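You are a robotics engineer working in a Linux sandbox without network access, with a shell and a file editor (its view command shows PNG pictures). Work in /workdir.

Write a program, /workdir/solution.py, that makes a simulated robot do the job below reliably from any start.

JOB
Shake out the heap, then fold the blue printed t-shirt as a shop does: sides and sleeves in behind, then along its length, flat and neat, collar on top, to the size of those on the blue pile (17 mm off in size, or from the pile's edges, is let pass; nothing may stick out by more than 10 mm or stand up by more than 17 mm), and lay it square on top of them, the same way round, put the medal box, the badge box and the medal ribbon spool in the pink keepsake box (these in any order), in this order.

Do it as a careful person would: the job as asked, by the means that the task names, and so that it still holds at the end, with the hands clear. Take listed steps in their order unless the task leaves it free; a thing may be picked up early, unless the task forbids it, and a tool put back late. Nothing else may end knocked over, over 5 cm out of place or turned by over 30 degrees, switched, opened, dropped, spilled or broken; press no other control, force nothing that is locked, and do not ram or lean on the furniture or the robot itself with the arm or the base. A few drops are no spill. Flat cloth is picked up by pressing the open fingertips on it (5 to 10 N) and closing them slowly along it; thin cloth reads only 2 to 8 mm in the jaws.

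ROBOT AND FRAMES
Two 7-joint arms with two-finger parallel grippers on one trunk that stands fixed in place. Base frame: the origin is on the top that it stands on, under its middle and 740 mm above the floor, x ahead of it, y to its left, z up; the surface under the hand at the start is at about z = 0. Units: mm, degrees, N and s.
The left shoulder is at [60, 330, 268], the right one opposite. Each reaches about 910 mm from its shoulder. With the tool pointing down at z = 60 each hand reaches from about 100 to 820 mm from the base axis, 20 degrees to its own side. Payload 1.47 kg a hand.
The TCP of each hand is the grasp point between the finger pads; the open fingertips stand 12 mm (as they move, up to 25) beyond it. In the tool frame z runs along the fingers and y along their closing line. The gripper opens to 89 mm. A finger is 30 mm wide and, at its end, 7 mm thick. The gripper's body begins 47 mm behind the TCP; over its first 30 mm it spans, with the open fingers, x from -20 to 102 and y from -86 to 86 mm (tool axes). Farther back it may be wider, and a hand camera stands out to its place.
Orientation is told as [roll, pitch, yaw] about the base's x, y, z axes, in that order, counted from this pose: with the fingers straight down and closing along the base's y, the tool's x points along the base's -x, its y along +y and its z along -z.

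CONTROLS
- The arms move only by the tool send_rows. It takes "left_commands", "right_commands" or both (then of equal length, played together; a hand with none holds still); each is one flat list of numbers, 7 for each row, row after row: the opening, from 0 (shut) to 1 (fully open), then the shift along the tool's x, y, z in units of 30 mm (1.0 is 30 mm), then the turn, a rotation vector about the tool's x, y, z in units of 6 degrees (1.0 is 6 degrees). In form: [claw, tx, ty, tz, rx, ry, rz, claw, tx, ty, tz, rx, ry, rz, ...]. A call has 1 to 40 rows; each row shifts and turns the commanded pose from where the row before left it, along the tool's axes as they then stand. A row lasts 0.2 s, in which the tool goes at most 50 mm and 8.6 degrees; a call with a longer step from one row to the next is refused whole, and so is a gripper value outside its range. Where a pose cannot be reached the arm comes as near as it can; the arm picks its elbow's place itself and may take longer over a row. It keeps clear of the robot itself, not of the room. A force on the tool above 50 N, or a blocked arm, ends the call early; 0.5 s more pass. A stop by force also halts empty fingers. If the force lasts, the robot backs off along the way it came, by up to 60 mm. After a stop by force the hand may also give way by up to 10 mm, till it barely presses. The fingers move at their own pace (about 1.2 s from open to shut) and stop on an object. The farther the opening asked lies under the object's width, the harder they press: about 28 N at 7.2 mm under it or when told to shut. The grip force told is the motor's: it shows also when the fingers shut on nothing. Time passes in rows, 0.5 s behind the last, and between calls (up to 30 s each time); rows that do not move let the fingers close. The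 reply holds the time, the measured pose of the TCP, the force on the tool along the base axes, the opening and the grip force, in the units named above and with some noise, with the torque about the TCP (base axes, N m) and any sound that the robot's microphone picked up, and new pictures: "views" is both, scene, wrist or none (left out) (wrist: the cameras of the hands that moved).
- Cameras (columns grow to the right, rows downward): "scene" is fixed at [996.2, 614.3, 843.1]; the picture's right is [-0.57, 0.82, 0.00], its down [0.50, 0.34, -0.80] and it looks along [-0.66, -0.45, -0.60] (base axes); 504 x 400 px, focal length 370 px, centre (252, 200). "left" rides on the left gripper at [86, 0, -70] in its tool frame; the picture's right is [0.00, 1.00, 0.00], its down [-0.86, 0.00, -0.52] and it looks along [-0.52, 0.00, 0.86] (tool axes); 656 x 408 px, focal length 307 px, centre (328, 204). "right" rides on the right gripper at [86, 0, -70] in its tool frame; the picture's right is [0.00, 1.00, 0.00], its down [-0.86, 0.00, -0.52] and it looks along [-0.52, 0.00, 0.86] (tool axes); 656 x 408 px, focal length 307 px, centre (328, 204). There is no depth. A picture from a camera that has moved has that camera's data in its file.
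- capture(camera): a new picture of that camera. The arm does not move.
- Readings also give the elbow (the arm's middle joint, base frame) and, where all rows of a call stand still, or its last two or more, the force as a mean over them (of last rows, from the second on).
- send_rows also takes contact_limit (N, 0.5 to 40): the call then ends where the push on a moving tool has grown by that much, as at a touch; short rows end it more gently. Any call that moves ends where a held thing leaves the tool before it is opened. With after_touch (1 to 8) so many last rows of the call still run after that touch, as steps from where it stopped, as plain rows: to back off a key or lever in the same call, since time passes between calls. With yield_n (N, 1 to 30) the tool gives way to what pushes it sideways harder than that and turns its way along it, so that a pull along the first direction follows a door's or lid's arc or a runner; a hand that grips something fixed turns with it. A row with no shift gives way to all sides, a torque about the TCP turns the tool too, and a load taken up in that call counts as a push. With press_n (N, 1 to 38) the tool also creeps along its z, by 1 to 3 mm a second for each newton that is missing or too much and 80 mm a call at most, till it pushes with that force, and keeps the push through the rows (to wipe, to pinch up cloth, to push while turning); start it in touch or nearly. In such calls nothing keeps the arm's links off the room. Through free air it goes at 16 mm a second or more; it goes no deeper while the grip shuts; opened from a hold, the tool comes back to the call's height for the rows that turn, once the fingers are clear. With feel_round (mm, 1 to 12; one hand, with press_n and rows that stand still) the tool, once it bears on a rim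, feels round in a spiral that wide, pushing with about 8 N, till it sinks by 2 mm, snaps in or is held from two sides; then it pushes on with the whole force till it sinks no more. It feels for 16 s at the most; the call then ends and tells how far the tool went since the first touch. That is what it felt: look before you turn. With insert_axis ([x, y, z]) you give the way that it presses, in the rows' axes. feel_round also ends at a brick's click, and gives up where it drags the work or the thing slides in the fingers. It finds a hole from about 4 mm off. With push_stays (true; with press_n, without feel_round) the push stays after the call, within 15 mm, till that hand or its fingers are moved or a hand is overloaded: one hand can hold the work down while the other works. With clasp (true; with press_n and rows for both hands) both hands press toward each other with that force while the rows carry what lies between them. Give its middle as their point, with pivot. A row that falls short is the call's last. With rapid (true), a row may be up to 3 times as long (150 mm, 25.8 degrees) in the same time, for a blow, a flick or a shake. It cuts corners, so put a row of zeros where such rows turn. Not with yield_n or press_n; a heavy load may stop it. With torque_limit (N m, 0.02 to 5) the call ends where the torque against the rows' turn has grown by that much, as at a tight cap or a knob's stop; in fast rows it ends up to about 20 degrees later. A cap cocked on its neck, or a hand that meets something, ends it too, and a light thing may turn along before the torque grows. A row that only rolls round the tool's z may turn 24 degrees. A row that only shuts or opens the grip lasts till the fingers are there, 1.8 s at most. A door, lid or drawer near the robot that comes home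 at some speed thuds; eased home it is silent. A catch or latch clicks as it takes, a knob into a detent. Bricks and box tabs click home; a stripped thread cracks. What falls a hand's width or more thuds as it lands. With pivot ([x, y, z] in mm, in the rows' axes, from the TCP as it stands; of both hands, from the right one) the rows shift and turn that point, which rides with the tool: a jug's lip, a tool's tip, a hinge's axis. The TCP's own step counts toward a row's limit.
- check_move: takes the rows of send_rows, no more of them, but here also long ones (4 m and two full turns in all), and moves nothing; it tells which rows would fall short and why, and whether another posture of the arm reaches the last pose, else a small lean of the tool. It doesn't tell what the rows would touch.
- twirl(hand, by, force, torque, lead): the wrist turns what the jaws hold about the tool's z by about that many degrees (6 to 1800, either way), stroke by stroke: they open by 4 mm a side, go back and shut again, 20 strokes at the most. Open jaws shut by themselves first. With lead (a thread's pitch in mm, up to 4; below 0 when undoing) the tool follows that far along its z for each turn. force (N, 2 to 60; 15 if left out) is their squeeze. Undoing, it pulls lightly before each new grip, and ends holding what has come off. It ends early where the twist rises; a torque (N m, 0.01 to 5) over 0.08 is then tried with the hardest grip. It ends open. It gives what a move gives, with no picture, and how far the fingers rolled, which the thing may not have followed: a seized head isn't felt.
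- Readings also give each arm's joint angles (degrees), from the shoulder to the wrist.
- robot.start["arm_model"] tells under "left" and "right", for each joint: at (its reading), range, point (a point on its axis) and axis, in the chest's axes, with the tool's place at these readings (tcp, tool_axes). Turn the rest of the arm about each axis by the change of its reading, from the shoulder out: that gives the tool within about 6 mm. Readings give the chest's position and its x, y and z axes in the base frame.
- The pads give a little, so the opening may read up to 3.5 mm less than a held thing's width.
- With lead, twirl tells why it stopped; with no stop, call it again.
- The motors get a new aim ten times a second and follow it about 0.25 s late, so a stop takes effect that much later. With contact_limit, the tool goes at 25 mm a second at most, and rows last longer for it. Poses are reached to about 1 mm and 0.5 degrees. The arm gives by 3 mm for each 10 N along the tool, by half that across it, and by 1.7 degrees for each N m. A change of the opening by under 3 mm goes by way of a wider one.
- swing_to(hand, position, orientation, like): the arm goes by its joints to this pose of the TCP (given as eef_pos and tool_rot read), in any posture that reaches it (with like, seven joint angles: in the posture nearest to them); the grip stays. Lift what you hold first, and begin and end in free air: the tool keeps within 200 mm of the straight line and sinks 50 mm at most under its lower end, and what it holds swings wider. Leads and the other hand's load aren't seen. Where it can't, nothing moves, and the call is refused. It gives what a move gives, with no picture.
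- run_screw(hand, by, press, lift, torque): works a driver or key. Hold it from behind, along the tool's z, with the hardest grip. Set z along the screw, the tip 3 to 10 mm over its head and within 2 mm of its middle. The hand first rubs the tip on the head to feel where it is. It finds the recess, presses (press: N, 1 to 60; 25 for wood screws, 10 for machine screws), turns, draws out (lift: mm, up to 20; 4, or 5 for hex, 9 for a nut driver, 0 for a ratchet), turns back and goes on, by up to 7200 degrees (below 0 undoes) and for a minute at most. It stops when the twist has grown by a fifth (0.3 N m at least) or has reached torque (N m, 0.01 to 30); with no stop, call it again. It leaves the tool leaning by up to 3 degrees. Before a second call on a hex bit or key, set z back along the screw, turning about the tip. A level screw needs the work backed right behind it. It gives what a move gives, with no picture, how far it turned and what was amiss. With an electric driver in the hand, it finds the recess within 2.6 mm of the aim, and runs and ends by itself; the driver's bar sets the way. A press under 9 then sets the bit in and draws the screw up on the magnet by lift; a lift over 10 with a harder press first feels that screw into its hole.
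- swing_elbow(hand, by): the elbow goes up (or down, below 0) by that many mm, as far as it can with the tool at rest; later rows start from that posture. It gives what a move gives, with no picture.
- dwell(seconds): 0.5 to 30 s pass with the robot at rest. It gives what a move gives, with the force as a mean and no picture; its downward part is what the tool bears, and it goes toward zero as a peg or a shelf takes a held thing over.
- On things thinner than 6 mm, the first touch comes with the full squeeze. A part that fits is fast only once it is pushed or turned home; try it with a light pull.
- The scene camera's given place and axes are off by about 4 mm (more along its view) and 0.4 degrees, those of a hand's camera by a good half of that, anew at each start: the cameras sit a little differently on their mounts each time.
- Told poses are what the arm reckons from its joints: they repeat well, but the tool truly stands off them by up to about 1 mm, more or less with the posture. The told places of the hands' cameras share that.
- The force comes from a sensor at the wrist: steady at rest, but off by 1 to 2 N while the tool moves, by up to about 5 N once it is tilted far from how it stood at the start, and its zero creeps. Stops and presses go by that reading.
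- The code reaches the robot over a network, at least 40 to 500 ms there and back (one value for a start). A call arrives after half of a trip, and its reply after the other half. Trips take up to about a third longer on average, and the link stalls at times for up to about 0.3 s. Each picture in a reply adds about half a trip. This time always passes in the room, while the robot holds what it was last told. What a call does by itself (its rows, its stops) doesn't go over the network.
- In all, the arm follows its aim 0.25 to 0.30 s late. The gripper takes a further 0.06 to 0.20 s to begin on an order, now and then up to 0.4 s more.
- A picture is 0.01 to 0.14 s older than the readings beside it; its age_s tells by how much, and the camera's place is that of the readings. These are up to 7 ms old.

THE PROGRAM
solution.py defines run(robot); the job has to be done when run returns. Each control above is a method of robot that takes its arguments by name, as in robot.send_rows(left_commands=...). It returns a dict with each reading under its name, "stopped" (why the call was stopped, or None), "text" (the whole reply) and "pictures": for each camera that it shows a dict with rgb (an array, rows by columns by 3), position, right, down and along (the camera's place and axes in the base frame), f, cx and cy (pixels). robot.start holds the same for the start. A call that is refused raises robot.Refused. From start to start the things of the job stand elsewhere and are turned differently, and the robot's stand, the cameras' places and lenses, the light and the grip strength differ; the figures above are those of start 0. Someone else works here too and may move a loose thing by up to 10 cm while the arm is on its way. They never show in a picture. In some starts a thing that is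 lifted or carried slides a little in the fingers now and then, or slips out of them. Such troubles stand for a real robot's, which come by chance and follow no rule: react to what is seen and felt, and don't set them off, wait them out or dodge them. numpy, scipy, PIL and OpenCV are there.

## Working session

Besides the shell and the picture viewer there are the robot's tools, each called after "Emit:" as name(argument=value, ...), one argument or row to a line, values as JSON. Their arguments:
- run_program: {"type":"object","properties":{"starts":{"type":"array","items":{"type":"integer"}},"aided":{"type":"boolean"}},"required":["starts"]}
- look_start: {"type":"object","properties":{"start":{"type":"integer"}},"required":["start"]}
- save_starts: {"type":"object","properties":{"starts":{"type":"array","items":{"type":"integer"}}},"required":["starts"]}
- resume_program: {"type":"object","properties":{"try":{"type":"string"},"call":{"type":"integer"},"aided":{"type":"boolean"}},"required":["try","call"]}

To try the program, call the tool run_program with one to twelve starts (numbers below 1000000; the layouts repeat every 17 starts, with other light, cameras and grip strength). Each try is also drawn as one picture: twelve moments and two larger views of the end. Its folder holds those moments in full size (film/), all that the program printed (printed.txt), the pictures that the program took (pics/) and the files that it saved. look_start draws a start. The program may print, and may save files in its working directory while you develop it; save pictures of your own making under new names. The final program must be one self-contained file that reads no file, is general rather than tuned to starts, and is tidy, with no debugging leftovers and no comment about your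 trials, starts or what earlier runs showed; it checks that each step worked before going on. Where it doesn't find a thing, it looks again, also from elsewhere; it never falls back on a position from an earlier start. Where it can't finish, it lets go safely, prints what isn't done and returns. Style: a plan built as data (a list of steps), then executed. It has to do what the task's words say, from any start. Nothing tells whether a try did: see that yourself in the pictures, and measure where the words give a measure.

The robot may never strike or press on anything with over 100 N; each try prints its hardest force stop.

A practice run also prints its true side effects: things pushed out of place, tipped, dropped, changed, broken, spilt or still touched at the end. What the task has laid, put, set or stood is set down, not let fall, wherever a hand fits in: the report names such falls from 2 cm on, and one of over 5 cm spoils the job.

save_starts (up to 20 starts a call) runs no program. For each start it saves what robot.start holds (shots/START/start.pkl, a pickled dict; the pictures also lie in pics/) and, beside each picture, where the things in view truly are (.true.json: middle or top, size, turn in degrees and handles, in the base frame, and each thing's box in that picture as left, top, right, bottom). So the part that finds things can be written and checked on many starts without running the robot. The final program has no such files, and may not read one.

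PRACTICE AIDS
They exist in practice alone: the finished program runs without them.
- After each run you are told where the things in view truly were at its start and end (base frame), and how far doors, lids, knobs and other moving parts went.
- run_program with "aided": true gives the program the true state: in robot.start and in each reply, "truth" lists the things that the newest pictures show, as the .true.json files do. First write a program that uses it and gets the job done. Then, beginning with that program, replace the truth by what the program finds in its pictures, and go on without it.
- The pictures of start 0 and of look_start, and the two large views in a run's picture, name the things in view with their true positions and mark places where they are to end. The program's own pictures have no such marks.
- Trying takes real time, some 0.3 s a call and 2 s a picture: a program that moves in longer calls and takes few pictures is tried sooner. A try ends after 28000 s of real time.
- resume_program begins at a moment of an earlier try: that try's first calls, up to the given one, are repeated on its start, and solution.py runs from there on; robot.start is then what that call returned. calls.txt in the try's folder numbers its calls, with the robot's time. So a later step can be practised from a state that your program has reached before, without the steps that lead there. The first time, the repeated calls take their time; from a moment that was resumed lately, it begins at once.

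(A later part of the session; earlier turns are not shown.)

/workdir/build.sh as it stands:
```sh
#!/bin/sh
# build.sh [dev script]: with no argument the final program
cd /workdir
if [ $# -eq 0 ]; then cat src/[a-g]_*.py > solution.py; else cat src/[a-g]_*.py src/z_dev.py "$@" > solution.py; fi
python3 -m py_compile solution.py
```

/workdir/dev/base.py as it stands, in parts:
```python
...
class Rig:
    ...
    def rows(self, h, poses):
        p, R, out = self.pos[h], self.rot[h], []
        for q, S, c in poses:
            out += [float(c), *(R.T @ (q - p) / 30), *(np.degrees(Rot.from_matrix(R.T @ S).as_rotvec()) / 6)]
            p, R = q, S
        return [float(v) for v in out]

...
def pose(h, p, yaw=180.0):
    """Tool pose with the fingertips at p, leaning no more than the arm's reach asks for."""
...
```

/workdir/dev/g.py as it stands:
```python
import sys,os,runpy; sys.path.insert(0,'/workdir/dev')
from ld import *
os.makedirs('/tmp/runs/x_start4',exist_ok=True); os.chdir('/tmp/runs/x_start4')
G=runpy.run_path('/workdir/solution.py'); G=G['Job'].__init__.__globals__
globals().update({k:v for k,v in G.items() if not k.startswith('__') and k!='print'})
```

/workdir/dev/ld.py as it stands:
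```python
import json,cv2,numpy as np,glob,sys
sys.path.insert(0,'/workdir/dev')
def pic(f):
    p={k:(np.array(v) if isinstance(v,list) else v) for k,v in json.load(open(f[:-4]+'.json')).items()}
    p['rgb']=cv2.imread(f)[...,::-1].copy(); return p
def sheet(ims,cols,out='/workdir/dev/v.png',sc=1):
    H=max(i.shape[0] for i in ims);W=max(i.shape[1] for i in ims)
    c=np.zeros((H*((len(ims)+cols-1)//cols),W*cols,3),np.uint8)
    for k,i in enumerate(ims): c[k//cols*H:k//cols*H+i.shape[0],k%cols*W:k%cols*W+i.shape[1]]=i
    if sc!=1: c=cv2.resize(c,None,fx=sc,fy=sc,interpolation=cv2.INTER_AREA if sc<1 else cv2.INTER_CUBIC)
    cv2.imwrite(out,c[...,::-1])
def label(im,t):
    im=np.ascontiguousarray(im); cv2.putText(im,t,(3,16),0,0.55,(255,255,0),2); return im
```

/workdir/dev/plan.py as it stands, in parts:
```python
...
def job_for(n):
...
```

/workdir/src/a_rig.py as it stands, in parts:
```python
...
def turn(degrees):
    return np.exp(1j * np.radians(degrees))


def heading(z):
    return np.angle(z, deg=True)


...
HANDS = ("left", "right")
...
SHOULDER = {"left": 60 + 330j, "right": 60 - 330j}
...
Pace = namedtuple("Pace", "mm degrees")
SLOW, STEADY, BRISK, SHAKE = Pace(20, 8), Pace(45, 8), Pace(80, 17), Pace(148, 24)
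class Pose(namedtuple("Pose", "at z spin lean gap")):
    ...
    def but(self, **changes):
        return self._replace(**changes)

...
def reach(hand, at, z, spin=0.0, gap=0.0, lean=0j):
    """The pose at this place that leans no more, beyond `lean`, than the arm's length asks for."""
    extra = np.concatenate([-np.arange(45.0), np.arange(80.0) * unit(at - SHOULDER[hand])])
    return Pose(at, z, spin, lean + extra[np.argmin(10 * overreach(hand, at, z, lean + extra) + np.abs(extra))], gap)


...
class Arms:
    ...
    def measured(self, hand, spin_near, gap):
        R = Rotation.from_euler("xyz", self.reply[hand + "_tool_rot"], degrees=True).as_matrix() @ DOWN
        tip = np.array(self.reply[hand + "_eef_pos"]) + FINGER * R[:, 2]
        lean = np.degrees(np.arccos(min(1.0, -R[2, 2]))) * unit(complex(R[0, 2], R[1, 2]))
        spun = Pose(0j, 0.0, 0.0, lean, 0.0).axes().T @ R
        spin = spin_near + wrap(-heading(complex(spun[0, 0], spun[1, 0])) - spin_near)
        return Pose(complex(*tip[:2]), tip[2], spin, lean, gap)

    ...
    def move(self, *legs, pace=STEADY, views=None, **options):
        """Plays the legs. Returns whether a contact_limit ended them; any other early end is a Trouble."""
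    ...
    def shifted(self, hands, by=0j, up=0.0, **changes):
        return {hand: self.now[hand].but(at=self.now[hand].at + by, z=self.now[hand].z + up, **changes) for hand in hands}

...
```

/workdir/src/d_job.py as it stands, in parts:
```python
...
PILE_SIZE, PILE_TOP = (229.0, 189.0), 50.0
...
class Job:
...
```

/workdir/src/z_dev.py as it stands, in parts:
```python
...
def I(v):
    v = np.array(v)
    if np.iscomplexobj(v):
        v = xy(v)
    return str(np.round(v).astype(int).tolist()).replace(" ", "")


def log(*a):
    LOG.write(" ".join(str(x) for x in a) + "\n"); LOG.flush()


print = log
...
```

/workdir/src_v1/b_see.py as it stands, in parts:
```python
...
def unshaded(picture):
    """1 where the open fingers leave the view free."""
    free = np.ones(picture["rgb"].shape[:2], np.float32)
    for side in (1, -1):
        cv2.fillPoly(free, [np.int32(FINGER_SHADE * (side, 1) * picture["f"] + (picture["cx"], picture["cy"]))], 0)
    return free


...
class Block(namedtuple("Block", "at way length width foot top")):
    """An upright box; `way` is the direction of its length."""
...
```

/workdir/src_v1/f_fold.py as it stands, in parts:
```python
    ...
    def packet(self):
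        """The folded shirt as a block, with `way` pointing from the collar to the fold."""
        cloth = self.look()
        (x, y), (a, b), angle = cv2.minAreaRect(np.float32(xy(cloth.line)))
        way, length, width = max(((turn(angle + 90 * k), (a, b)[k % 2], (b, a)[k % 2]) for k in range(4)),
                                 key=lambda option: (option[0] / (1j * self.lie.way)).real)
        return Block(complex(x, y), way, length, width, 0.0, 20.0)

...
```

```bash
cd /workdir && grep -v "^  #" runs/021_start4/log.txt | cut -c1-200; grep "look\|unwind\|pinch:\|slide\|smooth" runs/021_start4/log.txt | grep "^  #" | cut -c1-190 | head -60; ls runs/021_start4/pics | grep png | tr '\n' ' '
```

```text
Wed Dec 23 18:40:24 2026
LOOK 1 call 2 area 141708
LIE [(945, -91), (671, -84), (444, -99)] [193,93] down beyond 0 neck [[51,3],[-53,11]] hem 428 ext [[188,169],[236,236],[159,149],[156,158],[149,155]]
LOOK 2 call 3 area 141844
LIE [(957, -90)] [194,93] down beyond 0 neck [[51,3],[-54,11]] hem 427 ext [[189,167],[236,235],[160,148],[157,157],[150,154]]
PINCH fold_side r [322,308] z5 spin -1 lean 12 own [-217,125] l [604,233] z2 spin -1 lean 0 own [-146,408]
LOOK 3 call 11 area 108324
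LIE [(639, -90)] [194,95] down beyond 0 neck [[56,1],[-47,6]] hem 428 ext [[192,79],[238,82],[162,88],[157,88],[151,85]]
PINCH fold_side l [295,-139] z5 spin -1 lean 12 own [232,105] r [599,-53] z2 spin -1 lean 0 own [141,408]
LOOK 4 call 17 area 76300
BLOCK [412,84] 0 426 186 beyond 4 widths [180,184,190,182]
PINCH fold_length l [613,148] z4 spin 90 lean 6 r [613,20] z4 spin -90 lean 6
LOOK 5 call 23 area 40564
BLOCK [315,84] 0 231 186 beyond 4 widths [185,188,188,188]
SLIDE [315,84] [410,105] 189 0 5
LOOK 6 call 28 area 40640
BLOCK [405,99] -178 233 181 beyond 8 widths [175,184,184,186]
PINCH take_corners l [478,167] z3 spin 92 lean 5 r [483,35] z4 spin -88 lean 9
STEREO 36 [538,419] 8
TRUTH
BLOCK [524,409] 1 219 184 beyond 11 widths [177,181,186,198]
STEREO 45 [538,419] 8
TRUTH
BLOCK [521,407] 0 232 188 beyond 6 widths [179,182,190,198]
SLIDE [521,407] [538,419] 7 50 4
BLOCK [526,410] 0 223 182 beyond 8 widths [182,182,186,196]
SLIDE [526,410] [538,419] 7 50 4
BLOCK [530,411] 1 220 184 beyond 7 widths [184,184,186,194]
SLIDE [530,411] [538,419] 6 50 4
BLOCK [531,411] 1 216 185 beyond 7 widths [185,184,188,194]
SLIDE [531,411] [538,419] 6 50 4
BLOCK [532,411] 1 214 185 beyond 7 widths [186,184,188,194]
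Traceback (most recent call last):
  File "solution.py", line 1495, in run
    fn(SPY)
    ~~^^^^^
  File "solution.py", line 1566, in run
    job.smooth_collar(); stereo(job); job.square_up(); stereo(job)
                                      ~~~~~~~~~~~~~^^
  File "solution.py", line 1367, in square_up
    raise Trouble("the shirt would not lie square on the pile")
<run_path>.Trouble: the shirt would not lie square on the pile

END t 409.2 wall 842
  #2 look:730 t238 w11 |l [400,229,473] F[0,0,0] g88.8 j[18,-37,2,117,-7,78,21] |r [401,-70,473] F[0,0,0] g88.8 j[15,-22,23,104,-6,78,38] 
  #3 look:730 t240 w15 |l [400,230,472] F[0,0,0] g88.8 j[18,-37,2,117,-7,78,21] |r [401,-70,473] F[0,0,0] g88.8 j[15,-22,23,104,-6,78,38] 
  #5 pinch:897 t245 w24 |l [604,233,27] F[0,0,0] g34.8 j[18,32,-8,109,7,40,4] |r [318,306,30] F[0,0,0] g34.8 j[52,59,31,68,-44,61,94] 
  #6 pinch:899 t248 w41 |l [603,215,38] F[0,0,0] g4.0 j[19,31,-8,108,6,41,7] |r [317,289,41] F[0,0,0] g3.6 j[49,55,34,75,-46,60,95] 
  #9 look:730 t258 w87 |l [441,204,413] F[0,0,0] g75.2 j[49,-27,-17,116,-23,78,36] |r [378,-47,402] F[0,0,0] g75.6 j[100,53,-120,88,-121,-95,176]  !! right hand out of reach, approached as f
  #10 unwind:289 t266 w93 |l [441,204,413] F[0,0,0] g75.2 j[49,-27,-17,116,-23,78,36] |r [378,-47,402] F[0,0,0] g75.6 j[54,-26,-5,120,-14,66,52] 
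  #11 look:730 t268 w96 |l [399,231,472] F[0,0,0] g88.8 j[47,-39,-14,116,-23,82,34] |r [400,-70,473] F[0,0,0] g88.4 j[51,-20,-3,103,-19,81,48] 
  #13 pinch:897 t272 w104 |l [289,-138,29] F[0,0,2] g34.8 j[63,25,4,121,-25,31,86] |r [600,-53,28] F[0,0,0] g35.2 j[37,41,-12,93,11,47,21] 
  #14 pinch:899 t275 w118 |l [289,-120,41] F[0,0,0] g2.4 j[62,21,4,125,-24,31,85] |r [599,-35,40] F[0,0,0] g2.4 j[39,42,-12,91,11,49,23] 
  #17 look:730 t284 w152 |l [399,231,472] F[0,0,0] g88.8 j[38,-38,-9,117,-18,80,30] |r [400,-70,472] F[0,0,0] g88.8 j[73,-21,-19,103,-26,83,54] 
  #18 pinch:897 t287 w157 |l [614,151,30] F[0,1,3] g34.8 j[27,36,-12,102,19,42,93] |r [613,18,29] F[0,0,2] g34.8 j[49,51,-25,81,31,53,103] 
  #19 pinch:899 t290 w174 |l [596,151,40] F[0,0,0] g2.8 j[28,32,-12,107,18,41,94] |r [595,18,40] F[0,0,0] g4.4 j[51,47,-26,86,31,51,103] 
  #23 look:730 t302 w230 |l [399,230,473] F[0,0,0] g88.8 j[60,-41,-20,116,-30,85,40] |r [400,-71,472] F[0,0,0] g88.8 j[24,-21,17,104,-9,78,40] 
  #24 slide:1270 t306 w235 |l [315,86,24] F[0,0,1] g88.8 j[110,10,-63,152,21,24,-62] |r [420,-250,425] F[0,0,0] g88.8 j[18,-18,-4,102,-2,96,14] 
  #25 slide:1271 t313 w311 |l [411,106,21] F[-2,0,5] g89.2 j[106,42,-71,135,60,47,89] 
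  #26 slide:1272 t315 w321 |l [411,106,110] F[0,0,0] g88.8 j[120,38,-91,135,48,57,96] 
  #27 look:730 t318 w325 |l [400,229,473] F[0,0,0] g88.8 j[147,47,-152,116,24,83,-7] |r [400,-69,473] F[0,0,0] g88.8 j[23,-21,17,104,-9,78,41] 
  #28 unwind:289 t322 w332 |l [400,230,473] F[0,0,0] g88.8 j[20,-37,1,117,-8,78,21] |r [400,-70,473] F[0,0,0] g88.8 j[23,-21,17,104,-9,78,41] 
  #29 pinch:897 t326 w354 |l [481,168,26] F[-1,0,5] g63.6 j[7,20,12,129,-1,35,112] |r [486,33,26] F[-1,0,3] g62.0 j[22,34,16,108,0,38,124] 
  #30 pinch:899 t328 w385 |l [450,166,47] F[0,0,0] g8.8 j[8,12,14,136,2,36,112] |r [454,31,49] F[0,0,0] g8.4 j[23,27,18,115,2,38,125] 
  #37 look_at_pile:1341 t352 w559 |r [420,-250,426] F[0,0,0] g88.8 j[47,-21,-26,103,-9,96,22] 
  #38 look_at_pile:1342 t354 w562 |l [507,420,272] F[0,0,0] g88.4 j[-1,-20,-11,138,2,38,-14] 
  #39 smooth_collar:1356 t357 w569 |l [490,471,83] F[-2,0,6] g4.8 j[-14,9,-4,134,2,36,71] |r [420,-250,426] F[0,0,0] g88.8 j[47,-21,-26,103,-9,96,22] 
  #40 smooth_collar:1357 t360 w598 |l [447,470,135] F[-1,0,0] g88.0 j[-15,-4,-5,139,0,44,71] 
  #41 smooth_collar:1356 t363 w609 |l [492,346,84] F[-1,0,6] g5.2 j[-7,5,5,138,-1,35,90] |r [420,-250,426] F[0,0,0] g88.8 j[47,-21,-26,103,-9,96,22] 
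  #42 smooth_collar:1357 t366 w640 |l [449,346,135] F[0,0,0] g87.6 j[-7,-9,5,144,1,43,88] 
  #46 look_at_pile:1341 t372 w652 |r [420,-250,426] F[0,0,0] g88.8 j[47,-21,-26,103,-9,96,22] 
  #47 look_at_pile:1342 t374 w655 |l [507,420,272] F[-1,0,0] g87.6 j[2,-20,-14,138,0,39,-12] 
  #48 slide:1270 t376 w660 |l [521,408,75] F[0,0,2] g88.0 j[2,13,-12,128,4,38,-12] |r [420,-250,426] F[0,0,0] g88.8 j[47,-21,-26,103,-9,96,22] 
  #49 slide:1271 t378 w688 |l [536,418,72] F[-2,-2,4] g88.4 j[2,17,-13,124,6,40,-7] 
  #50 slide:1272 t380 w699 |l [538,420,161] F[-1,0,0] g87.6 j[3,8,-14,120,2,53,-5] 
  #51 look_at_pile:1341 t381 w700 |r [420,-250,426] F[0,0,0] g88.8 j[47,-21,-26,103,-9,96,22] 
  #52 look_at_pile:1342 t383 w703 |l [507,419,273] F[0,0,0] g87.6 j[2,-21,-14,138,0,38,-13] 
  #53 slide:1270 t385 w713 |l [525,410,75] F[-1,0,2] g88.0 j[2,14,-12,127,5,39,-13] |r [420,-250,426] F[0,0,0] g88.8 j[47,-21,-26,103,-9,96,22] 
  #54 slide:1271 t388 w743 |l [537,418,72] F[-2,-1,3] g88.0 j[2,17,-13,124,6,40,-8] 
  #55 slide:1272 t389 w756 |l [537,420,161] F[-1,0,0] g87.6 j[3,8,-14,120,2,53,-5] 
  #56 look_at_pile:1341 t390 w757 |r [420,-250,426] F[0,0,0] g88.8 j[47,-21,-26,103,-9,96,22] 
  #57 look_at_pile:1342 t391 w760 |l [507,418,273] F[-1,0,0] g87.6 j[2,-21,-14,138,0,38,-12] 
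  #58 slide:1270 t394 w768 |l [530,411,75] F[-1,0,1] g88.0 j[2,15,-12,126,4,39,-12] |r [420,-250,426] F[0,0,0] g88.8 j[47,-21,-26,103,-9,96,22] 
  #59 slide:1271 t396 w795 |l [538,418,72] F[-2,-1,4] g88.4 j[2,17,-13,124,6,40,-8] 
  #60 slide:1272 t398 w805 |l [538,420,160] F[-1,0,0] g87.6 j[3,8,-14,120,2,53,-5] 
  #61 look_at_pile:1341 t399 w806 |r [420,-250,426] F[0,0,0] g88.8 j[47,-21,-26,103,-9,96,22] 
  #62 look_at_pile:1342 t400 w809 |l [507,418,273] F[-1,0,0] g87.6 j[2,-21,-14,138,0,38,-12] 
  #63 slide:1270 t403 w813 |l [532,411,75] F[-1,0,1] g88.0 j[2,15,-12,126,5,39,-12] |r [420,-250,426] F[0,0,0] g88.8 j[46,-21,-26,103,-9,96,22] 
  #64 slide:1271 t405 w831 |l [538,418,72] F[-2,-2,3] g88.4 j[2,17,-12,124,6,39,-7] 
  #65 slide:1272 t407 w839 |l [537,419,161] F[0,0,0] g87.6 j[3,7,-14,120,2,53,-4] 
  #66 look_at_pile:1341 t408 w840 |r [420,-250,426] F[0,0,0] g88.8 j[46,-21,-26,103,-9,96,22] 
  #67 look_at_pile:1342 t409 w842 |l [507,419,272] F[0,0,0] g87.6 j[2,-21,-14,138,0,38,-12] 
118_left.png 118_right.png 119_left.png 119_right.png 120_left.png 120_right.png 121_left.png 121_right.png 129_left.png 129_right.png 131_left.png 131_right.png 138_left.png 138_right.png 144_left.png 146_left.png 146_right.png 150_left.png 150_right.png 160_left.png 161_left.png 163_left.png 170_left.png 171_left.png 173_left.png 179_left.png 184_left.png 190_left.png 195_left.png 
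```

View /workdir/runs/021_start4/film.png

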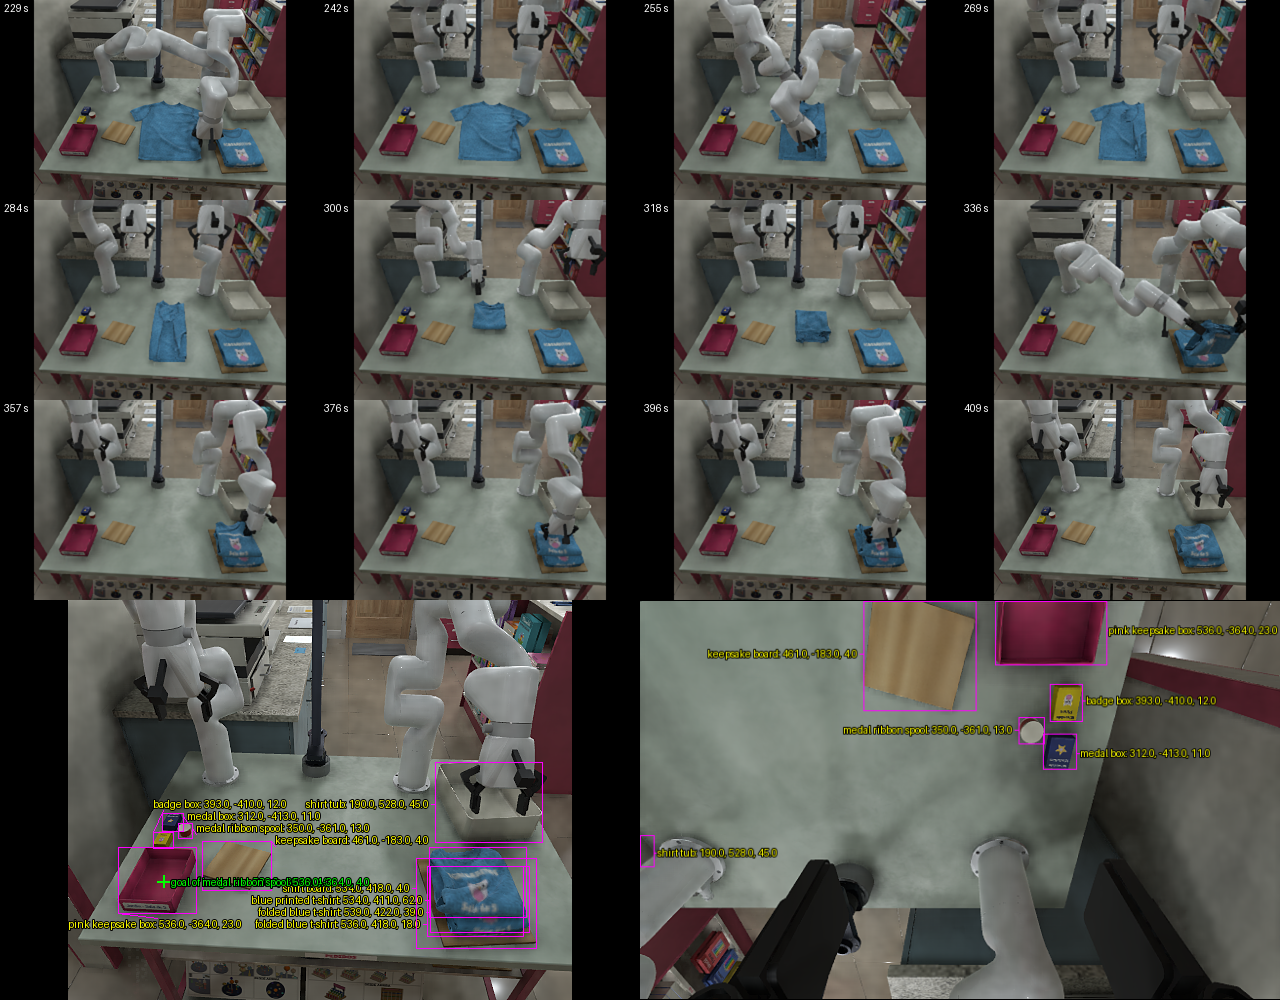

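```bash
cd /workdir/dev && cat zoom.py hm.py | head -70; python3 zoom.py 3 380 700 270 570 62 2 021_start4/163 021_start4/173 021_start4/179 021_start4/184 021_start4/190 021_start4/195; cp v.png v1.png; python3 zoom.py 3 150 680 -60 240 8 1.5 021_start4/138 021_start4/146 021_start4/150; cp v.png v2.png; python3 hm.py 2 021_start4/160,161:538,419,50 021_start4/170,171:538,419,50
```

```text
"""zoom.py COLS x0 x1 y0 y1 height scale run/prefix[:cams] ...  -> overhead mosaics at 1 mm/px*scale"""
from g import *
import sys,glob
cols=int(sys.argv[1]); x0,x1,y0,y1,h,sc=map(float,sys.argv[2:8]); ims=[]
for a in sys.argv[8:]:
    a,_,cams=a.partition(':'); d,n=a.split('/')
    fs=[f for f in sorted(glob.glob(f'/workdir/runs/{d}/pics/{n}_*.png')) if 'scene' not in f and (not cams or f.split('_')[-1][0] in cams)]
    W=np.arange(x0,x1,1/sc)[:,None]+1j*np.arange(y0,y1,1/sc); out=0;m_=0
    for f in fs:
        q=pic(f); px=project(q,xyz(W,h))-(.5+.5j)
        m=cv2.remap(unshaded(q),px.real.astype(np.float32),px.imag.astype(np.float32),1)>.99
        w=m/(1+np.abs(W-complex(*q['position'][:2]))/50)**6
        out=out+cv2.remap(q['rgb'],px.real.astype(np.float32),px.imag.astype(np.float32),2)*w[...,None]; m_=m_+w
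    im=np.ascontiguousarray(np.clip(1.25*out/np.maximum(m_,1e-20)[...,None],0,255).astype(np.uint8))
    for y in range(int(np.ceil(y0/50)*50),int(y1),50): cv2.line(im,(int((y-y0)*sc),len(im)-8),(int((y-y0)*sc),len(im)),(255,255,0),1)
    for x in range(int(np.ceil(x0/50)*50),int(x1),50): cv2.line(im,(0,int((x-x0)*sc)),(8,int((x-x0)*sc)),(255,255,0),1)
    ims.append(label(im,a.replace('_start','.')))
sheet(ims,cols)
"""hm.py COLS run/n1,n2:cx,cy,floor[,half_x,half_y] ... -> picture + stereo height map"""
from g import *
import sys,glob
def heights(ps,W,zs):
    grey=[]
    for q in ps:
        g=np.log(q['rgb'].astype(np.float32).mean(2)+8); grey.append(cv2.GaussianBlur(g,(0,0),.7)-cv2.GaussianBlur(g,(0,0),3.5))
    cost=[];rgbs=[]
    for z in zs:
        v=[];m=[];c=[]
        for q,g in zip(ps,grey):
            px=project(q,xyz(W,z))-(.5+.5j); X,Y=px.real.astype(np.float32),px.imag.astype(np.float32)
            v.append(cv2.remap(g,X,Y,1)); m.append(cv2.remap(unshaded(q),X,Y,1)>.99); c.append(cv2.remap(q['rgb'],X,Y,1))
        B=lambda a:cv2.GaussianBlur(np.float32(a),(0,0),4.5); s=0;n=0
        for i in range(len(ps)):
            for j in range(i):
                k=m[i]&m[j]; s=s+k*B(v[i]*v[j])/np.sqrt(B(v[i]**2)*B(v[j]**2)+1e-9); n=n+k
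        cost.append(s/np.maximum(n,1)); rgbs.append((np.array(c)*np.array(m)[...,None]).sum(0)/np.maximum(np.sum(m,0),1)[...,None])
    cost=ndi.gaussian_filter(np.array(cost),(0.7,1.5,1.5)); k=ndi.median_filter(cost.argmax(0),5)
    return zs[k],cost.max(0),np.take_along_axis(np.array(rgbs),k[None,...,None],0)[0]
if __name__=='__main__':
  ims=[]
  for a in sys.argv[2:]:
    a,_,c=a.partition(':'); d,ns=a.split('/'); cx,cy,fl,*h=map(float,c.split(',')); hx,hy=h or (150,140)
    ps=[pic(f) for n in ns.split(',') for f in sorted(glob.glob(f'/workdir/runs/{d}/pics/{n}_*.png')) if 'scene' not in f]
    W=np.arange(cx-hx,cx+hx,1.25)[:,None]+1j*np.arange(cy-hy,cy+hy,1.25)
    z,q,rgb=heights(ps,W,np.arange(fl-(45 if fl>20 else 2),fl+56,1.5)); z=z-fl
    blue=ndi.binary_fill_holes((rgb[...,2]>1.4*rgb[...,0]))&(z>2)
    t=z[ndi.binary_erosion(blue,iterations=4)&(q>.35)]
    txt=' '.join(str(int(v)) for v in np.percentile(t,(10,50,90,99.7))); print(a,'pct 10/50/90/max',txt)
    col=cv2.applyColorMap(np.uint8(np.clip(z/50*255,0,255)),cv2.COLORMAP_TURBO)[...,::-1].copy(); col[q<.25]//=3
    for k in range(0,51,10): cv2.rectangle(col,(k*2,len(col)-6),(k*2+19,len(col)),cv2.applyColorMap(np.uint8([[k/50*255]]),cv2.COLORMAP_TURBO)[0,0,::-1].tolist(),-1)
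    up=lambda im:cv2.resize(im,None,fx=1.5,fy=1.5)
    ims+=[label(up(np.uint8(np.clip(rgb*1.25,0,255))),a.replace('_start','.')),label(up(col),txt)]
  sheet(ims,int(sys.argv[1]))
021_start4/160,161 pct 10/50/90/max 19 27 33 37
021_start4/170,171 pct 10/50/90/max 16 25 30 34
```

View /workdir/dev/v1.png

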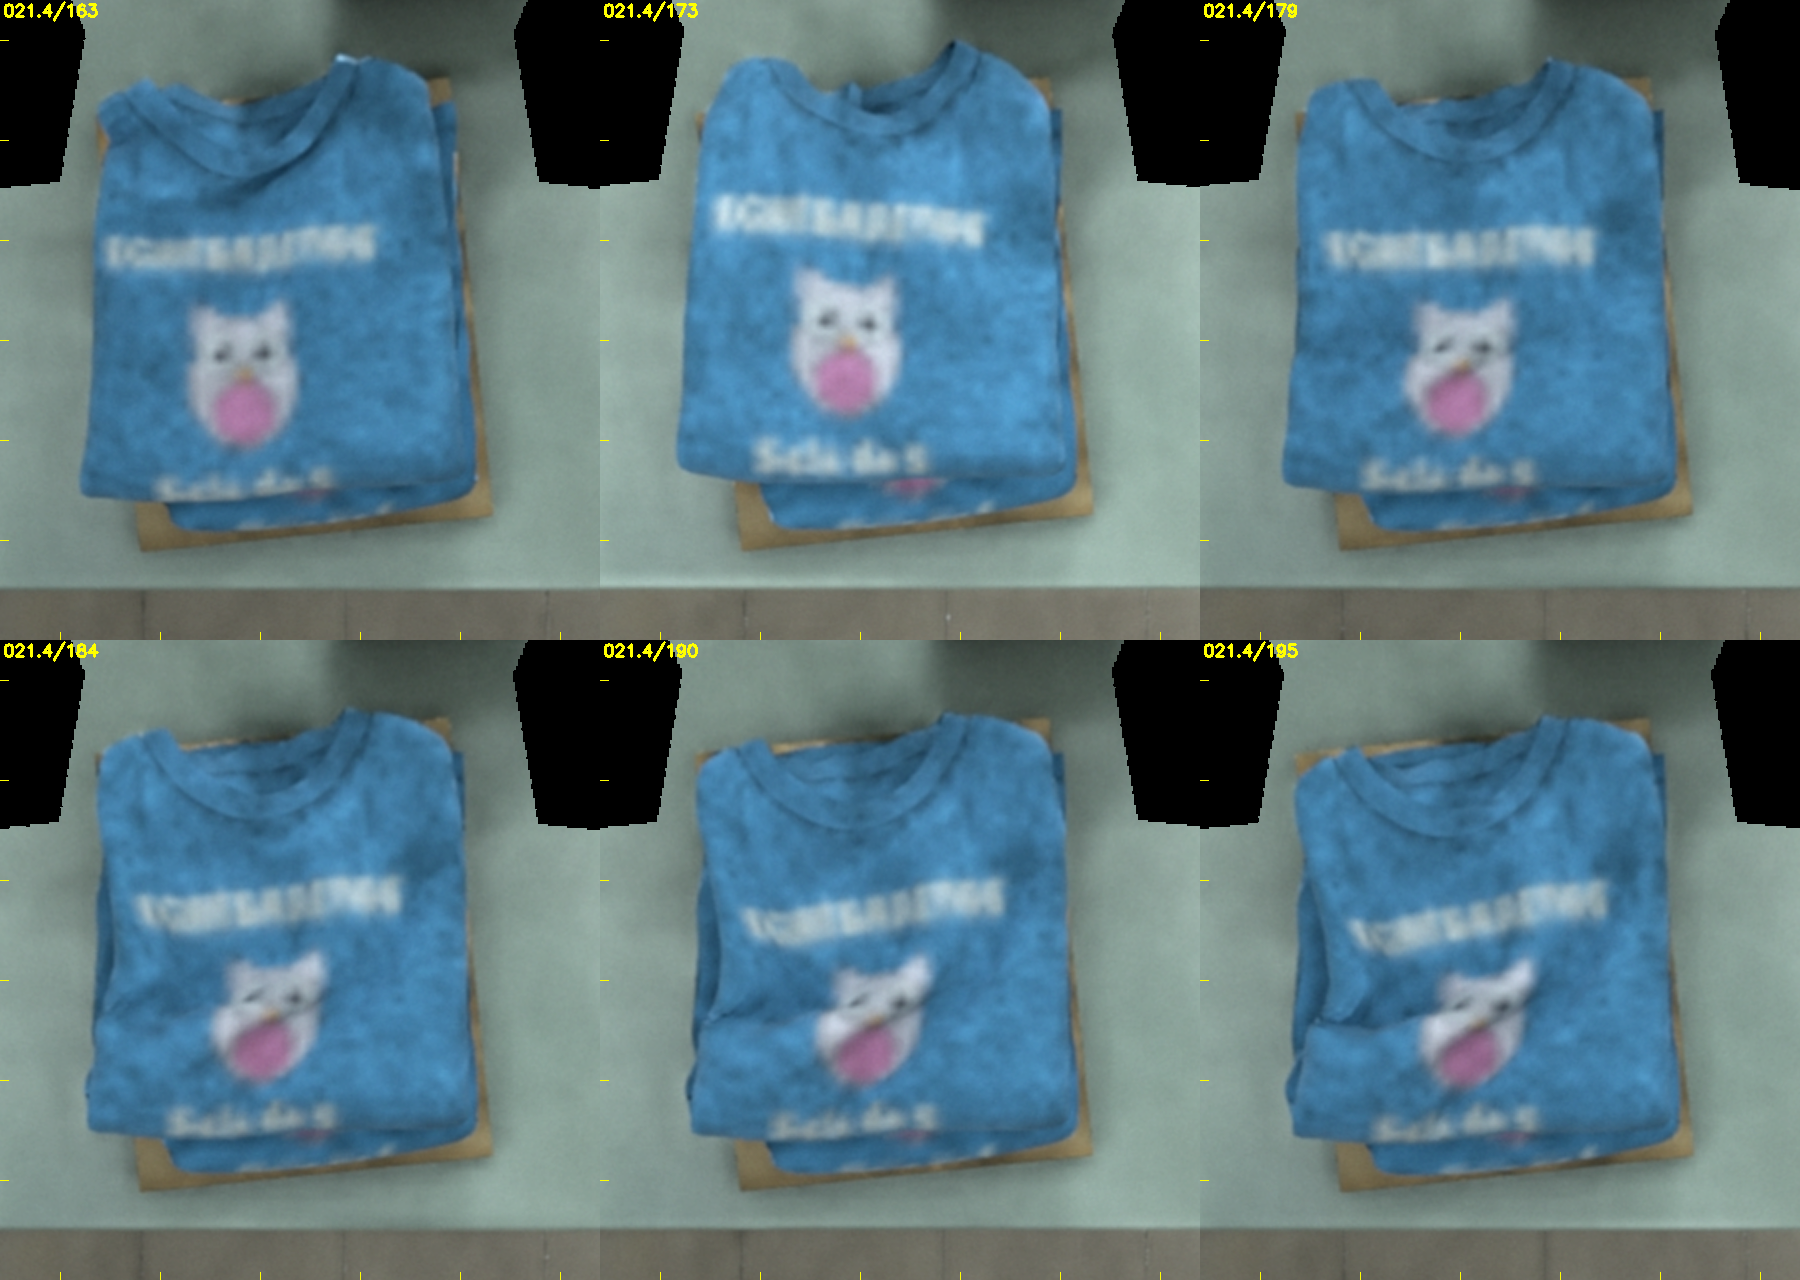

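View /workdir/dev/v2.png

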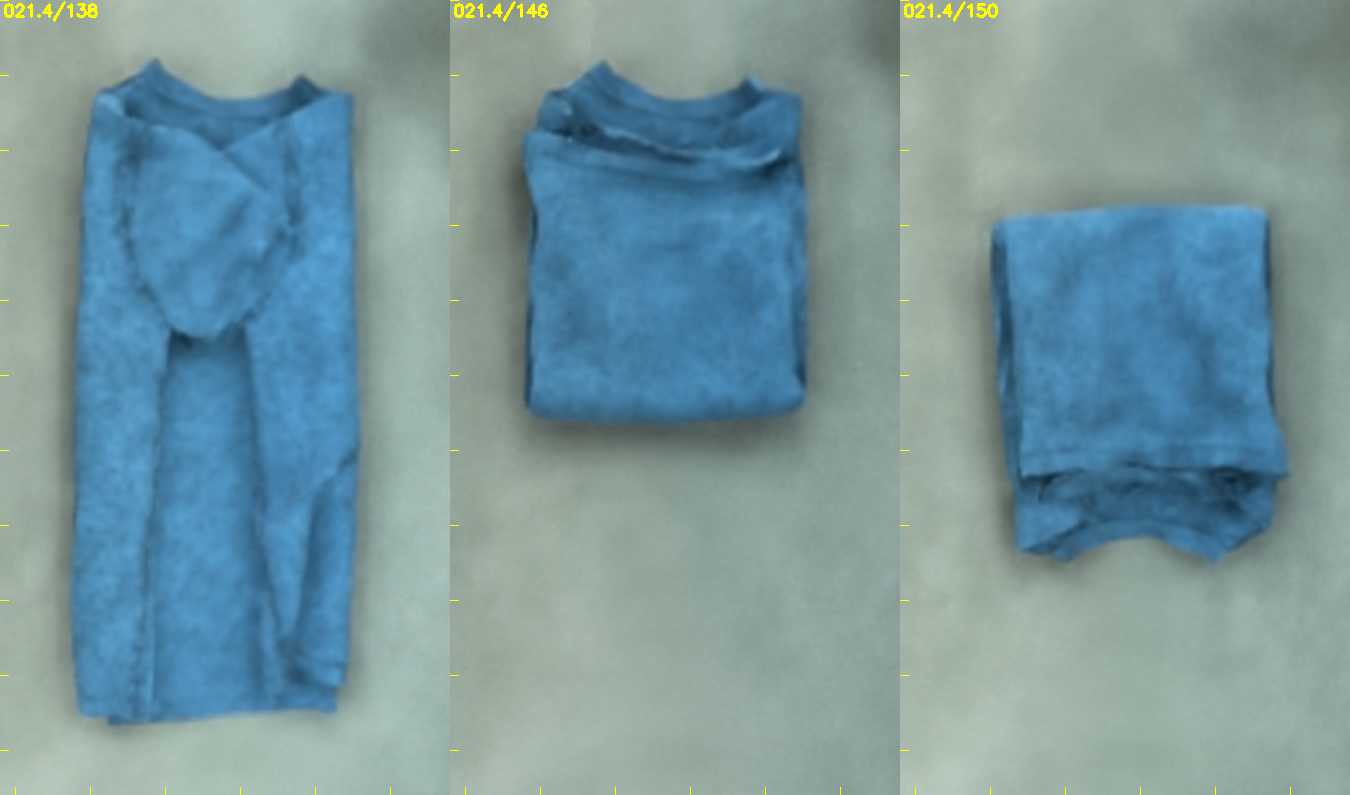

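View /workdir/dev/v.png

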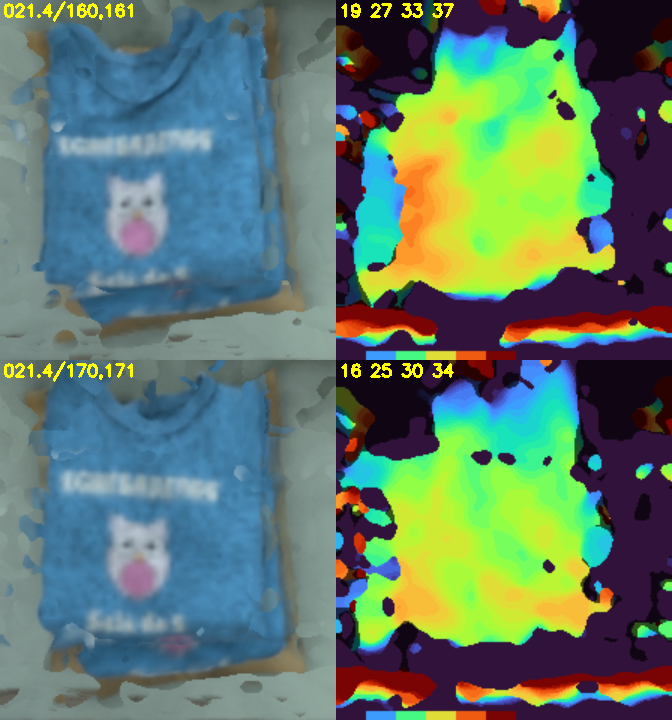

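```bash
cd /workdir && grep "stack" runs/021_start4/log.txt | cut -c1-220; sed -n 110,120p runs/021_start4/calls.txt; ls runs/021_start4/film; cd dev; cat raw.py | head -20; cat > t6.py <<'E'
from plan import *
for n in range(17):
    job=job_for(n); p=job.pile
    far=p.at+p.way*114.5
    print(n,I(p.at),round(heading(p.way)),[round(abs(far-1j*p.way*h-SHOULDER['right'])) for h in (66,45,25)], 'head',round(heading(far-66j*p.way-SHOULDER['right'])), 'left end', round(abs(far-p.way*165+66j*p.way-SHOULDER['left'])))
E
python3 t6.py; python3 -c "
import json
for t in json.load(open('/workdir/shots/4/pics/000_scene.true.json'))['things']:
    if 'shirt' in t['name']: print(t)"
```

```text
  #22 stack:1315 t300 w226 |l [496,419,423] F[0,0,0] g88.8 j[61,-45,-47,114,-39,76,18] 
  #31 stack:1331 t336 w453 |l [640,492,280] F[0,-2,0] g8.8 j[-12,32,-7,64,5,90,79] |r [642,341,264] F[0,2,-1] g8.4 j[38,68,25,50,-10,-8,124] 
  #32 stack:1337 t340 w510 |l [468,469,89] F[0,0,2] g8.8 j[-10,-1,-7,152,29,10,53] |r [486,333,91] F[1,0,2] g8.0 j[63,59,-6,60,-11,37,151] 
  #33 stack:1338 t344 w546 |l [384,458,170] F[0,0,0] g30.0 j[-24,-32,0,163,14,31,62] |r [399,321,168] F[0,0,0] g30.0 j[72,40,-9,79,-13,38,157] 
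110 313.4 s send_rows
111 315.0 s send_rows
112 317.6 s send_rows
113 322.1 s swing_to
114 325.9 s send_rows
115 328.5 s send_rows
116 336.0 s send_rows
117 340.2 s send_rows
118 343.7 s send_rows
119 346.1 s send_rows
120 349.3 s send_rows
00_229s.png
01_242s.png
02_255s.png
03_269s.png
04_284s.png
05_300s.png
06_318s.png
07_336s.png
08_357s.png
09_376s.png
10_396s.png
11_409s.png
"""raw.py COLS SCALE run/name[:x0,y0,x1,y1] ..."""
from ld import *
ims=[]
for a in sys.argv[3:]:
    a,_,c=a.partition(':'); d,n=a.split('/'); im=cv2.imread(f'/workdir/runs/{d}/pics/{n}.png')[...,::-1]
    if c: x0,y0,x1,y1=map(int,c.split(',')); im=im[y0:y1,x0:x1]
    s=float(sys.argv[2])*(2.2 if 'scene' in n and c else 1); ims.append(label(cv2.resize(im,None,fx=s,fy=s,interpolation=cv2.INTER_CUBIC),a.replace('_start','.')))
sheet(ims,int(sys.argv[1]))
0 [496,473] 8 [938, 953, 968] head 53 left end 427
1 [535,414] -8 [880, 898, 915] head 49 left end 461
2 [504,444] 10 [924, 938, 952] head 52 left end 419
3 [512,456] -2 [912, 929, 945] head 52 left end 448
4 [537,420] 7 [920, 934, 948] head 49 left end 445
5 [522,477] 3 [946, 962, 977] head 52 left end 459
6 [524,399] -12 [852, 871, 888] head 49 left end 452
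7 [507,437] 20 [942, 953, 964] head 52 left end 406
8 [485,494] 8 [949, 964, 979] head 55 left end 428
9 [504,452] -26 [849, 869, 889] head 52 left end 473
10 [495,401] -8 [844, 862, 879] head 50 left end 419
11 [477,399] -5 [838, 856, 873] head 51 left end 398
12 [535,-365] 0 [598, 595, 593] head -10 left end 759
13 [516,442] -9 [887, 905, 923] head 51 left end 456
14 [526,483] -10 [923, 942, 959] head 52 left end 484
15 [535,-365] 0 [598, 595, 593] head -10 left end 759
16 [516,420] 27 [948, 957, 965] head 52 left end 401
{'name': 'blue printed t-shirt', 'centre': [475.0, 102.0, 33.0], 'corners': [[578.0, 56.0, 2.0], [486.0, 206.0, 7.0], [362.0, 127.0, 4.0], [447.0, 20.0, 11.0]], 'top_z': 113.0, 'own_corners': [[555.0, 110.0, 2.0], [482.0, 93.0, 1.0], [429.0, 202.0, 1.0], [531.0, 32.0, 1.0]], 'lies_open': 0.2, 'neck': [383.0, 126.0, 2.0], 'box': [241, 235, 315, 306]}
{'name': 'folded blue t-shirt', 'centre': [537.0, 420.0, 39.0], 'size': [189.0, 229.0, 21.0], 'yaw': 97.0, 'tilt': 0, 'foot_top_z': [29.0, 50.0], 'box': [361, 256, 460, 332]}
{'name': 'folded blue t-shirt', 'centre': [535.0, 417.0, 18.0], 'size': [189.0, 229.0, 21.0], 'yaw': 95.0, 'tilt': 0, 'foot_top_z': [8.0, 29.0], 'box': [359, 266, 455, 336]}
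{'name': 'shirt board', 'centre': [534.0, 418.0, 4.0], 'size': [210.0, 260.0, 8.0], 'yaw': 96.0, 'tilt': 0, 'foot_top_z': [0.0, 8.0], 'box': [348, 256, 468, 348]}
```

```bash
cd /workdir
cat > dev/e10.py <<'E'

@guarded
def run(robot):
    job = Job(robot); arms = job.arms
    for h, s in (("left", 90), ("right", -90)): arms.now[h] = arms.measured(h, s, 0.0)
    pile = job.pile = Block(538 + 419j, turn(8), 229, 189, 15, 43); packet = Block(405 + 99j, turn(-178), 233, 181, 0, 25)
    held = arms.shifted(HANDS); log(held)
    middle, swing = (held["left"].at + held["right"].at) / 2, heading(-pile.way / packet.way)
    hang = packet.length / 2 - ((middle - packet.at) / packet.way).real
    def pair(at, z, swing=0.0, lean=0j):
        return {hand: reach(hand, at + (pose.at - middle) * turn(swing), z, pose.spin + swing, 0.0, pose.lean * turn(swing) + lean) for hand, pose in held.items()}
    u = pile.way; F, high = pile.at + u * (114 - 35), PILE_TOP + hang + 45
    def fixed(d, z, style):
        p = pair(F + u * d, PILE_TOP + z, swing)
        return {"left": p["left"].but(lean=style[0] * u), "right": p["right"].but(lean=style[1] * turn(50), spin=p["right"].spin + style[2])}
    up = [pair(middle + packet.way * hang * back, z) for back, z in ((0.12, 0.5 * hang), (0.5, 0.9 * hang), (0.8, high))]
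    lifted = middle + packet.way * hang * 0.8
    over = [pair(lifted + (F - lifted) * share, high, swing * share) for share in (0.25, 0.5, 0.7, 0.85, 1)]
    arms.move(*up, *over[:-1], pace=Pace(30, 8)); log("hang", hang, "F", I(F))
    A, B = (25, 72, 0), (65, 72, 35)
    H = hang + 35
    def static(style):
        arms.move(fixed(0, H, style), {"rows": 3}, pace=Pace(40, 8), views="both"); log("HANG", SPY.n)
        arms.move(fixed(0, hang, style), fixed(-16, hang * .9, style), fixed(-60, 100, style), {"rows": 2}, pace=Pace(20, 8), views="scene"); log("LAND", SPY.n)
        arms.move(fixed(-20, H, style), pace=Pace(40, 8))
    def fling(style, rows):
        arms.move(fixed(*rows[0], style), {"rows": 4}, *[{**fixed(d, z, style), "pace": SHAKE} for d, z in rows[1:]], {"rows": 2}, pace=Pace(40, 8), views="scene"); log("FLING", rows, SPY.n)
        arms.move(fixed(-20, H, style), pace=Pace(40, 8))
    static(A); static(B)
    fling(B, [(-110, H), (-40, H), (0, H - 30), (-20, 125), (-60, 100)])
    fling(B, [(-110, H), (0, H), (-15, 125), (-60, 100)])
    fling(B, [(-110, H), (0, H - 25), (-40, 100), (-60, 100)])
    fling(A, [(-110, H), (0, H), (-15, 125), (-60, 100)])
E
./build.sh dev/e10.py && python3 - <<'E'
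s=open('/workdir/dev/zoom.py').read()
s=s.replace("if 'scene' not in f and (not cams or f.split('_')[-1][0] in cams)]","if f.split('_')[-1][0] in (cams or 'lr')]").replace("m=cv2.remap(unshaded(q),","m=cv2.remap(unshaded(q) if 'scene' not in f else 1+0*unshaded(q),")
open('/workdir/dev/zoom.py','w').write(s)
E
```

```text
(no output)
```

Emit:
resume_program(
  try="021_start4",
  call=115,
)

```text
start 4: the program ran to its end; ended at 372 s after 15 calls; force stops 0; side effects: leavers tee is still touched; picture: runs/022_start4/film.png
truly, at the start (base frame, mm): blue printed t-shirt middle [475.0, 102.0, 33.0], its own corners (two of the hem, then the upper outer ends) [[555.0, 110.0, 2.0], [482.0, 93.0, 1.0], [429.0, 202.0, 1.0], [531.0, 32.0, 1.0]], the middle of its top edge [383.0, 126.0, 2.0], 20% lying open; medal box middle [486.0, -226.0, 19.0], turned 164.0 degrees; keepsake box top [536.0, -364.0, 4.0], turned 90.0 degrees; badge box middle [417.0, -206.0, 20.0], turned 164.0 degrees; medal ribbon spool middle [473.0, -141.0, 21.0], turned 164.0 degrees; folded blue t-shirt middle [537.0, 420.0, 39.0], turned 97.0 degrees; folded blue t-shirt middle [535.0, 417.0, 18.0], turned 95.0 degrees; shirt board middle [534.0, 418.0, 4.0], turned 96.0 degrees; keepsake board middle [461.0, -183.0, 4.0], turned 164.0 degrees; pink keepsake box middle [536.0, -364.0, 23.0], turned 90.0 degrees
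truly, at the end (base frame, mm): blue printed t-shirt middle [589.0, 427.0, 184.0], its own corners (two of the hem, then the upper outer ends) [[584.0, 374.0, 267.0], [577.0, 499.0, 262.0], [586.0, 394.0, 199.0], [582.0, 460.0, 205.0]], the middle of its top edge [609.0, 428.0, 258.0], 9% lying open; medal box middle [312.0, -413.0, 11.0], turned 88.0 degrees; keepsake box top [536.0, -364.0, 4.0], turned 90.0 degrees; badge box middle [393.0, -410.0, 12.0], turned 90.0 degrees; medal ribbon spool middle [350.0, -361.0, 13.0], turned 170.0 degrees; folded blue t-shirt middle [537.0, 420.0, 39.0], turned 97.0 degrees; folded blue t-shirt middle [535.0, 417.0, 18.0], turned 95.0 degrees; shirt board middle [534.0, 418.0, 4.0], turned 96.0 degrees
```

```bash
cd /workdir; cut -c1-200 runs/022_start4/log.txt; ls runs/022_start4/pics | grep png | tr '\n' ' '
```

```text
Wed Dec 23 19:00:39 2026
{'left': Pose(at=(447.6829345804871+165.61957256060268j), z=np.float64(22.60079902628435), spin=np.float64(91.81381003771855), lean=np.complex128(-4.628996354946851-2.249998933775806j), gap=0.0), 'rig
  #1 run:1578 t335 w560 |l [565,446,282] F[0,-1,0] g8.8 j[-7,12,-7,92,3,80,82] |r [573,300,274] F[0,1,-1] g8.4 j[37,47,21,61,-8,34,134] 
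hang 161.07504288379164 F [616,430]
  #2 static:1582 t337 w594 |l [596,494,270] F[0,-1,1] g8.8 j[-9,0,-9,119,7,37,75] |r [611,348,253] F[0,1,0] g8.4 j[53,61,-6,60,-10,-12,146] 
HANG 2
  #3 static:1583 t340 w630 |l [536,486,174] F[0,-1,0] g8.8 j[-9,-3,-9,139,12,19,69] |r [551,339,157] F[0,1,0] g8.0 j[64,63,-16,76,3,-28,144] 
LAND 3
  #4 static:1584 t342 w646 |l [576,492,270] F[0,-1,1] g8.8 j[-10,-4,-8,123,6,36,75] |r [590,345,253] F[0,2,-1] g8.0 j[56,57,-8,68,-3,-16,142] 
  #5 static:1582 t345 w680 |l [584,493,257] F[0,0,0] g8.8 j[76,-28,-88,149,16,-35,50] |r [611,348,253] F[0,1,0] g8.0 j[53,61,-10,59,-20,-12,124] 
HANG 5
  #6 static:1583 t348 w717 |l [525,484,161] F[0,0,1] g8.8 j[87,-43,-107,160,4,-55,44] |r [552,339,157] F[0,0,0] g8.0 j[70,65,-31,76,-6,-28,131] 
LAND 6
  #7 static:1584 t350 w736 |l [564,490,258] F[0,-1,1] g8.8 j[68,-28,-81,153,15,-35,50] |r [590,344,251] F[1,1,0] g8.0 j[58,57,-17,66,-20,-16,129] 
  #8 fling:1586 t353 w775 |l [525,484,162] F[0,0,0] g8.8 j[88,-41,-109,160,2,-55,47] |r [552,338,157] F[0,1,0] g8.0 j[71,65,-32,76,-8,-29,133] 
FLING [(-110, np.float64(196.07504288379164)), (-40, np.float64(196.07504288379164)), (0, np.float64(166.07504288379164)), (-20, 125), (-60, 100)] 8
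  #9 fling:1587 t355 w795 |l [564,490,258] F[-1,0,1] g8.8 j[68,-26,-82,153,11,-35,55] |r [592,345,253] F[0,1,0] g8.0 j[58,58,-17,66,-21,-16,131] 
  #10 fling:1586 t358 w834 |l [524,485,162] F[0,0,1] g8.8 j[89,-38,-111,160,0,-55,50] |r [552,339,157] F[0,1,0] g8.0 j[71,66,-32,76,-8,-29,133] 
FLING [(-110, np.float64(196.07504288379164)), (0, np.float64(196.07504288379164)), (-15, 125), (-60, 100)] 10
  #11 fling:1587 t361 w862 |l [564,492,258] F[0,0,0] g8.8 j[66,-23,-83,153,4,-34,63] |r [592,344,253] F[0,1,0] g8.0 j[58,58,-18,66,-23,-16,133] 
  #12 fling:1586 t364 w909 |l [524,486,162] F[0,-1,0] g8.8 j[89,-38,-112,160,-1,-54,51] |r [552,338,157] F[0,0,0] g8.0 j[71,66,-34,76,-9,-29,135] 
FLING [(-110, np.float64(196.07504288379164)), (0, np.float64(171.07504288379164)), (-40, 100), (-60, 100)] 12
  #13 fling:1587 t366 w927 |l [564,491,258] F[0,0,0] g8.8 j[66,-23,-83,153,5,-34,61] |r [591,345,252] F[0,1,0] g8.0 j[58,58,-18,66,-23,-16,133] 
  #14 fling:1586 t370 w980 |l [536,487,174] F[0,-1,0] g8.8 j[-10,-3,-9,139,13,19,68] |r [552,338,157] F[1,1,-1] g7.6 j[63,62,-14,76,4,-28,142] 
FLING [(-110, np.float64(196.07504288379164)), (0, np.float64(196.07504288379164)), (-15, 125), (-60, 100)] 14
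  #15 fling:1587 t372 w998 |l [576,493,270] F[-1,-1,0] g8.8 j[-10,-4,-8,124,7,36,74] |r [592,344,252] F[0,1,-1] g7.6 j[56,57,-8,68,-1,-16,140] 
END t 372.2 wall 998
158_left.png 158_right.png 158_scene.png 159_scene.png 161_left.png 161_right.png 161_scene.png 162_scene.png 164_scene.png 166_scene.png 168_scene.png 170_scene.png 
```

```bash
cd /workdir/dev && python3 raw.py 4 1.0 022_start4/158_scene:300,140,504,360 022_start4/159_scene:300,140,504,360 022_start4/161_scene:300,140,504,360 022_start4/162_scene:300,140,504,360 022_start4/164_scene:300,140,504,360 022_start4/166_scene:300,140,504,360 022_start4/168_scene:300,140,504,360 022_start4/170_scene:300,140,504,360; cp v.png v1.png;  python3 raw.py 2 1.0 022_start4/158_left 022_start4/158_right 022_start4/161_left 022_start4/161_right
```

```text
(no output)
```

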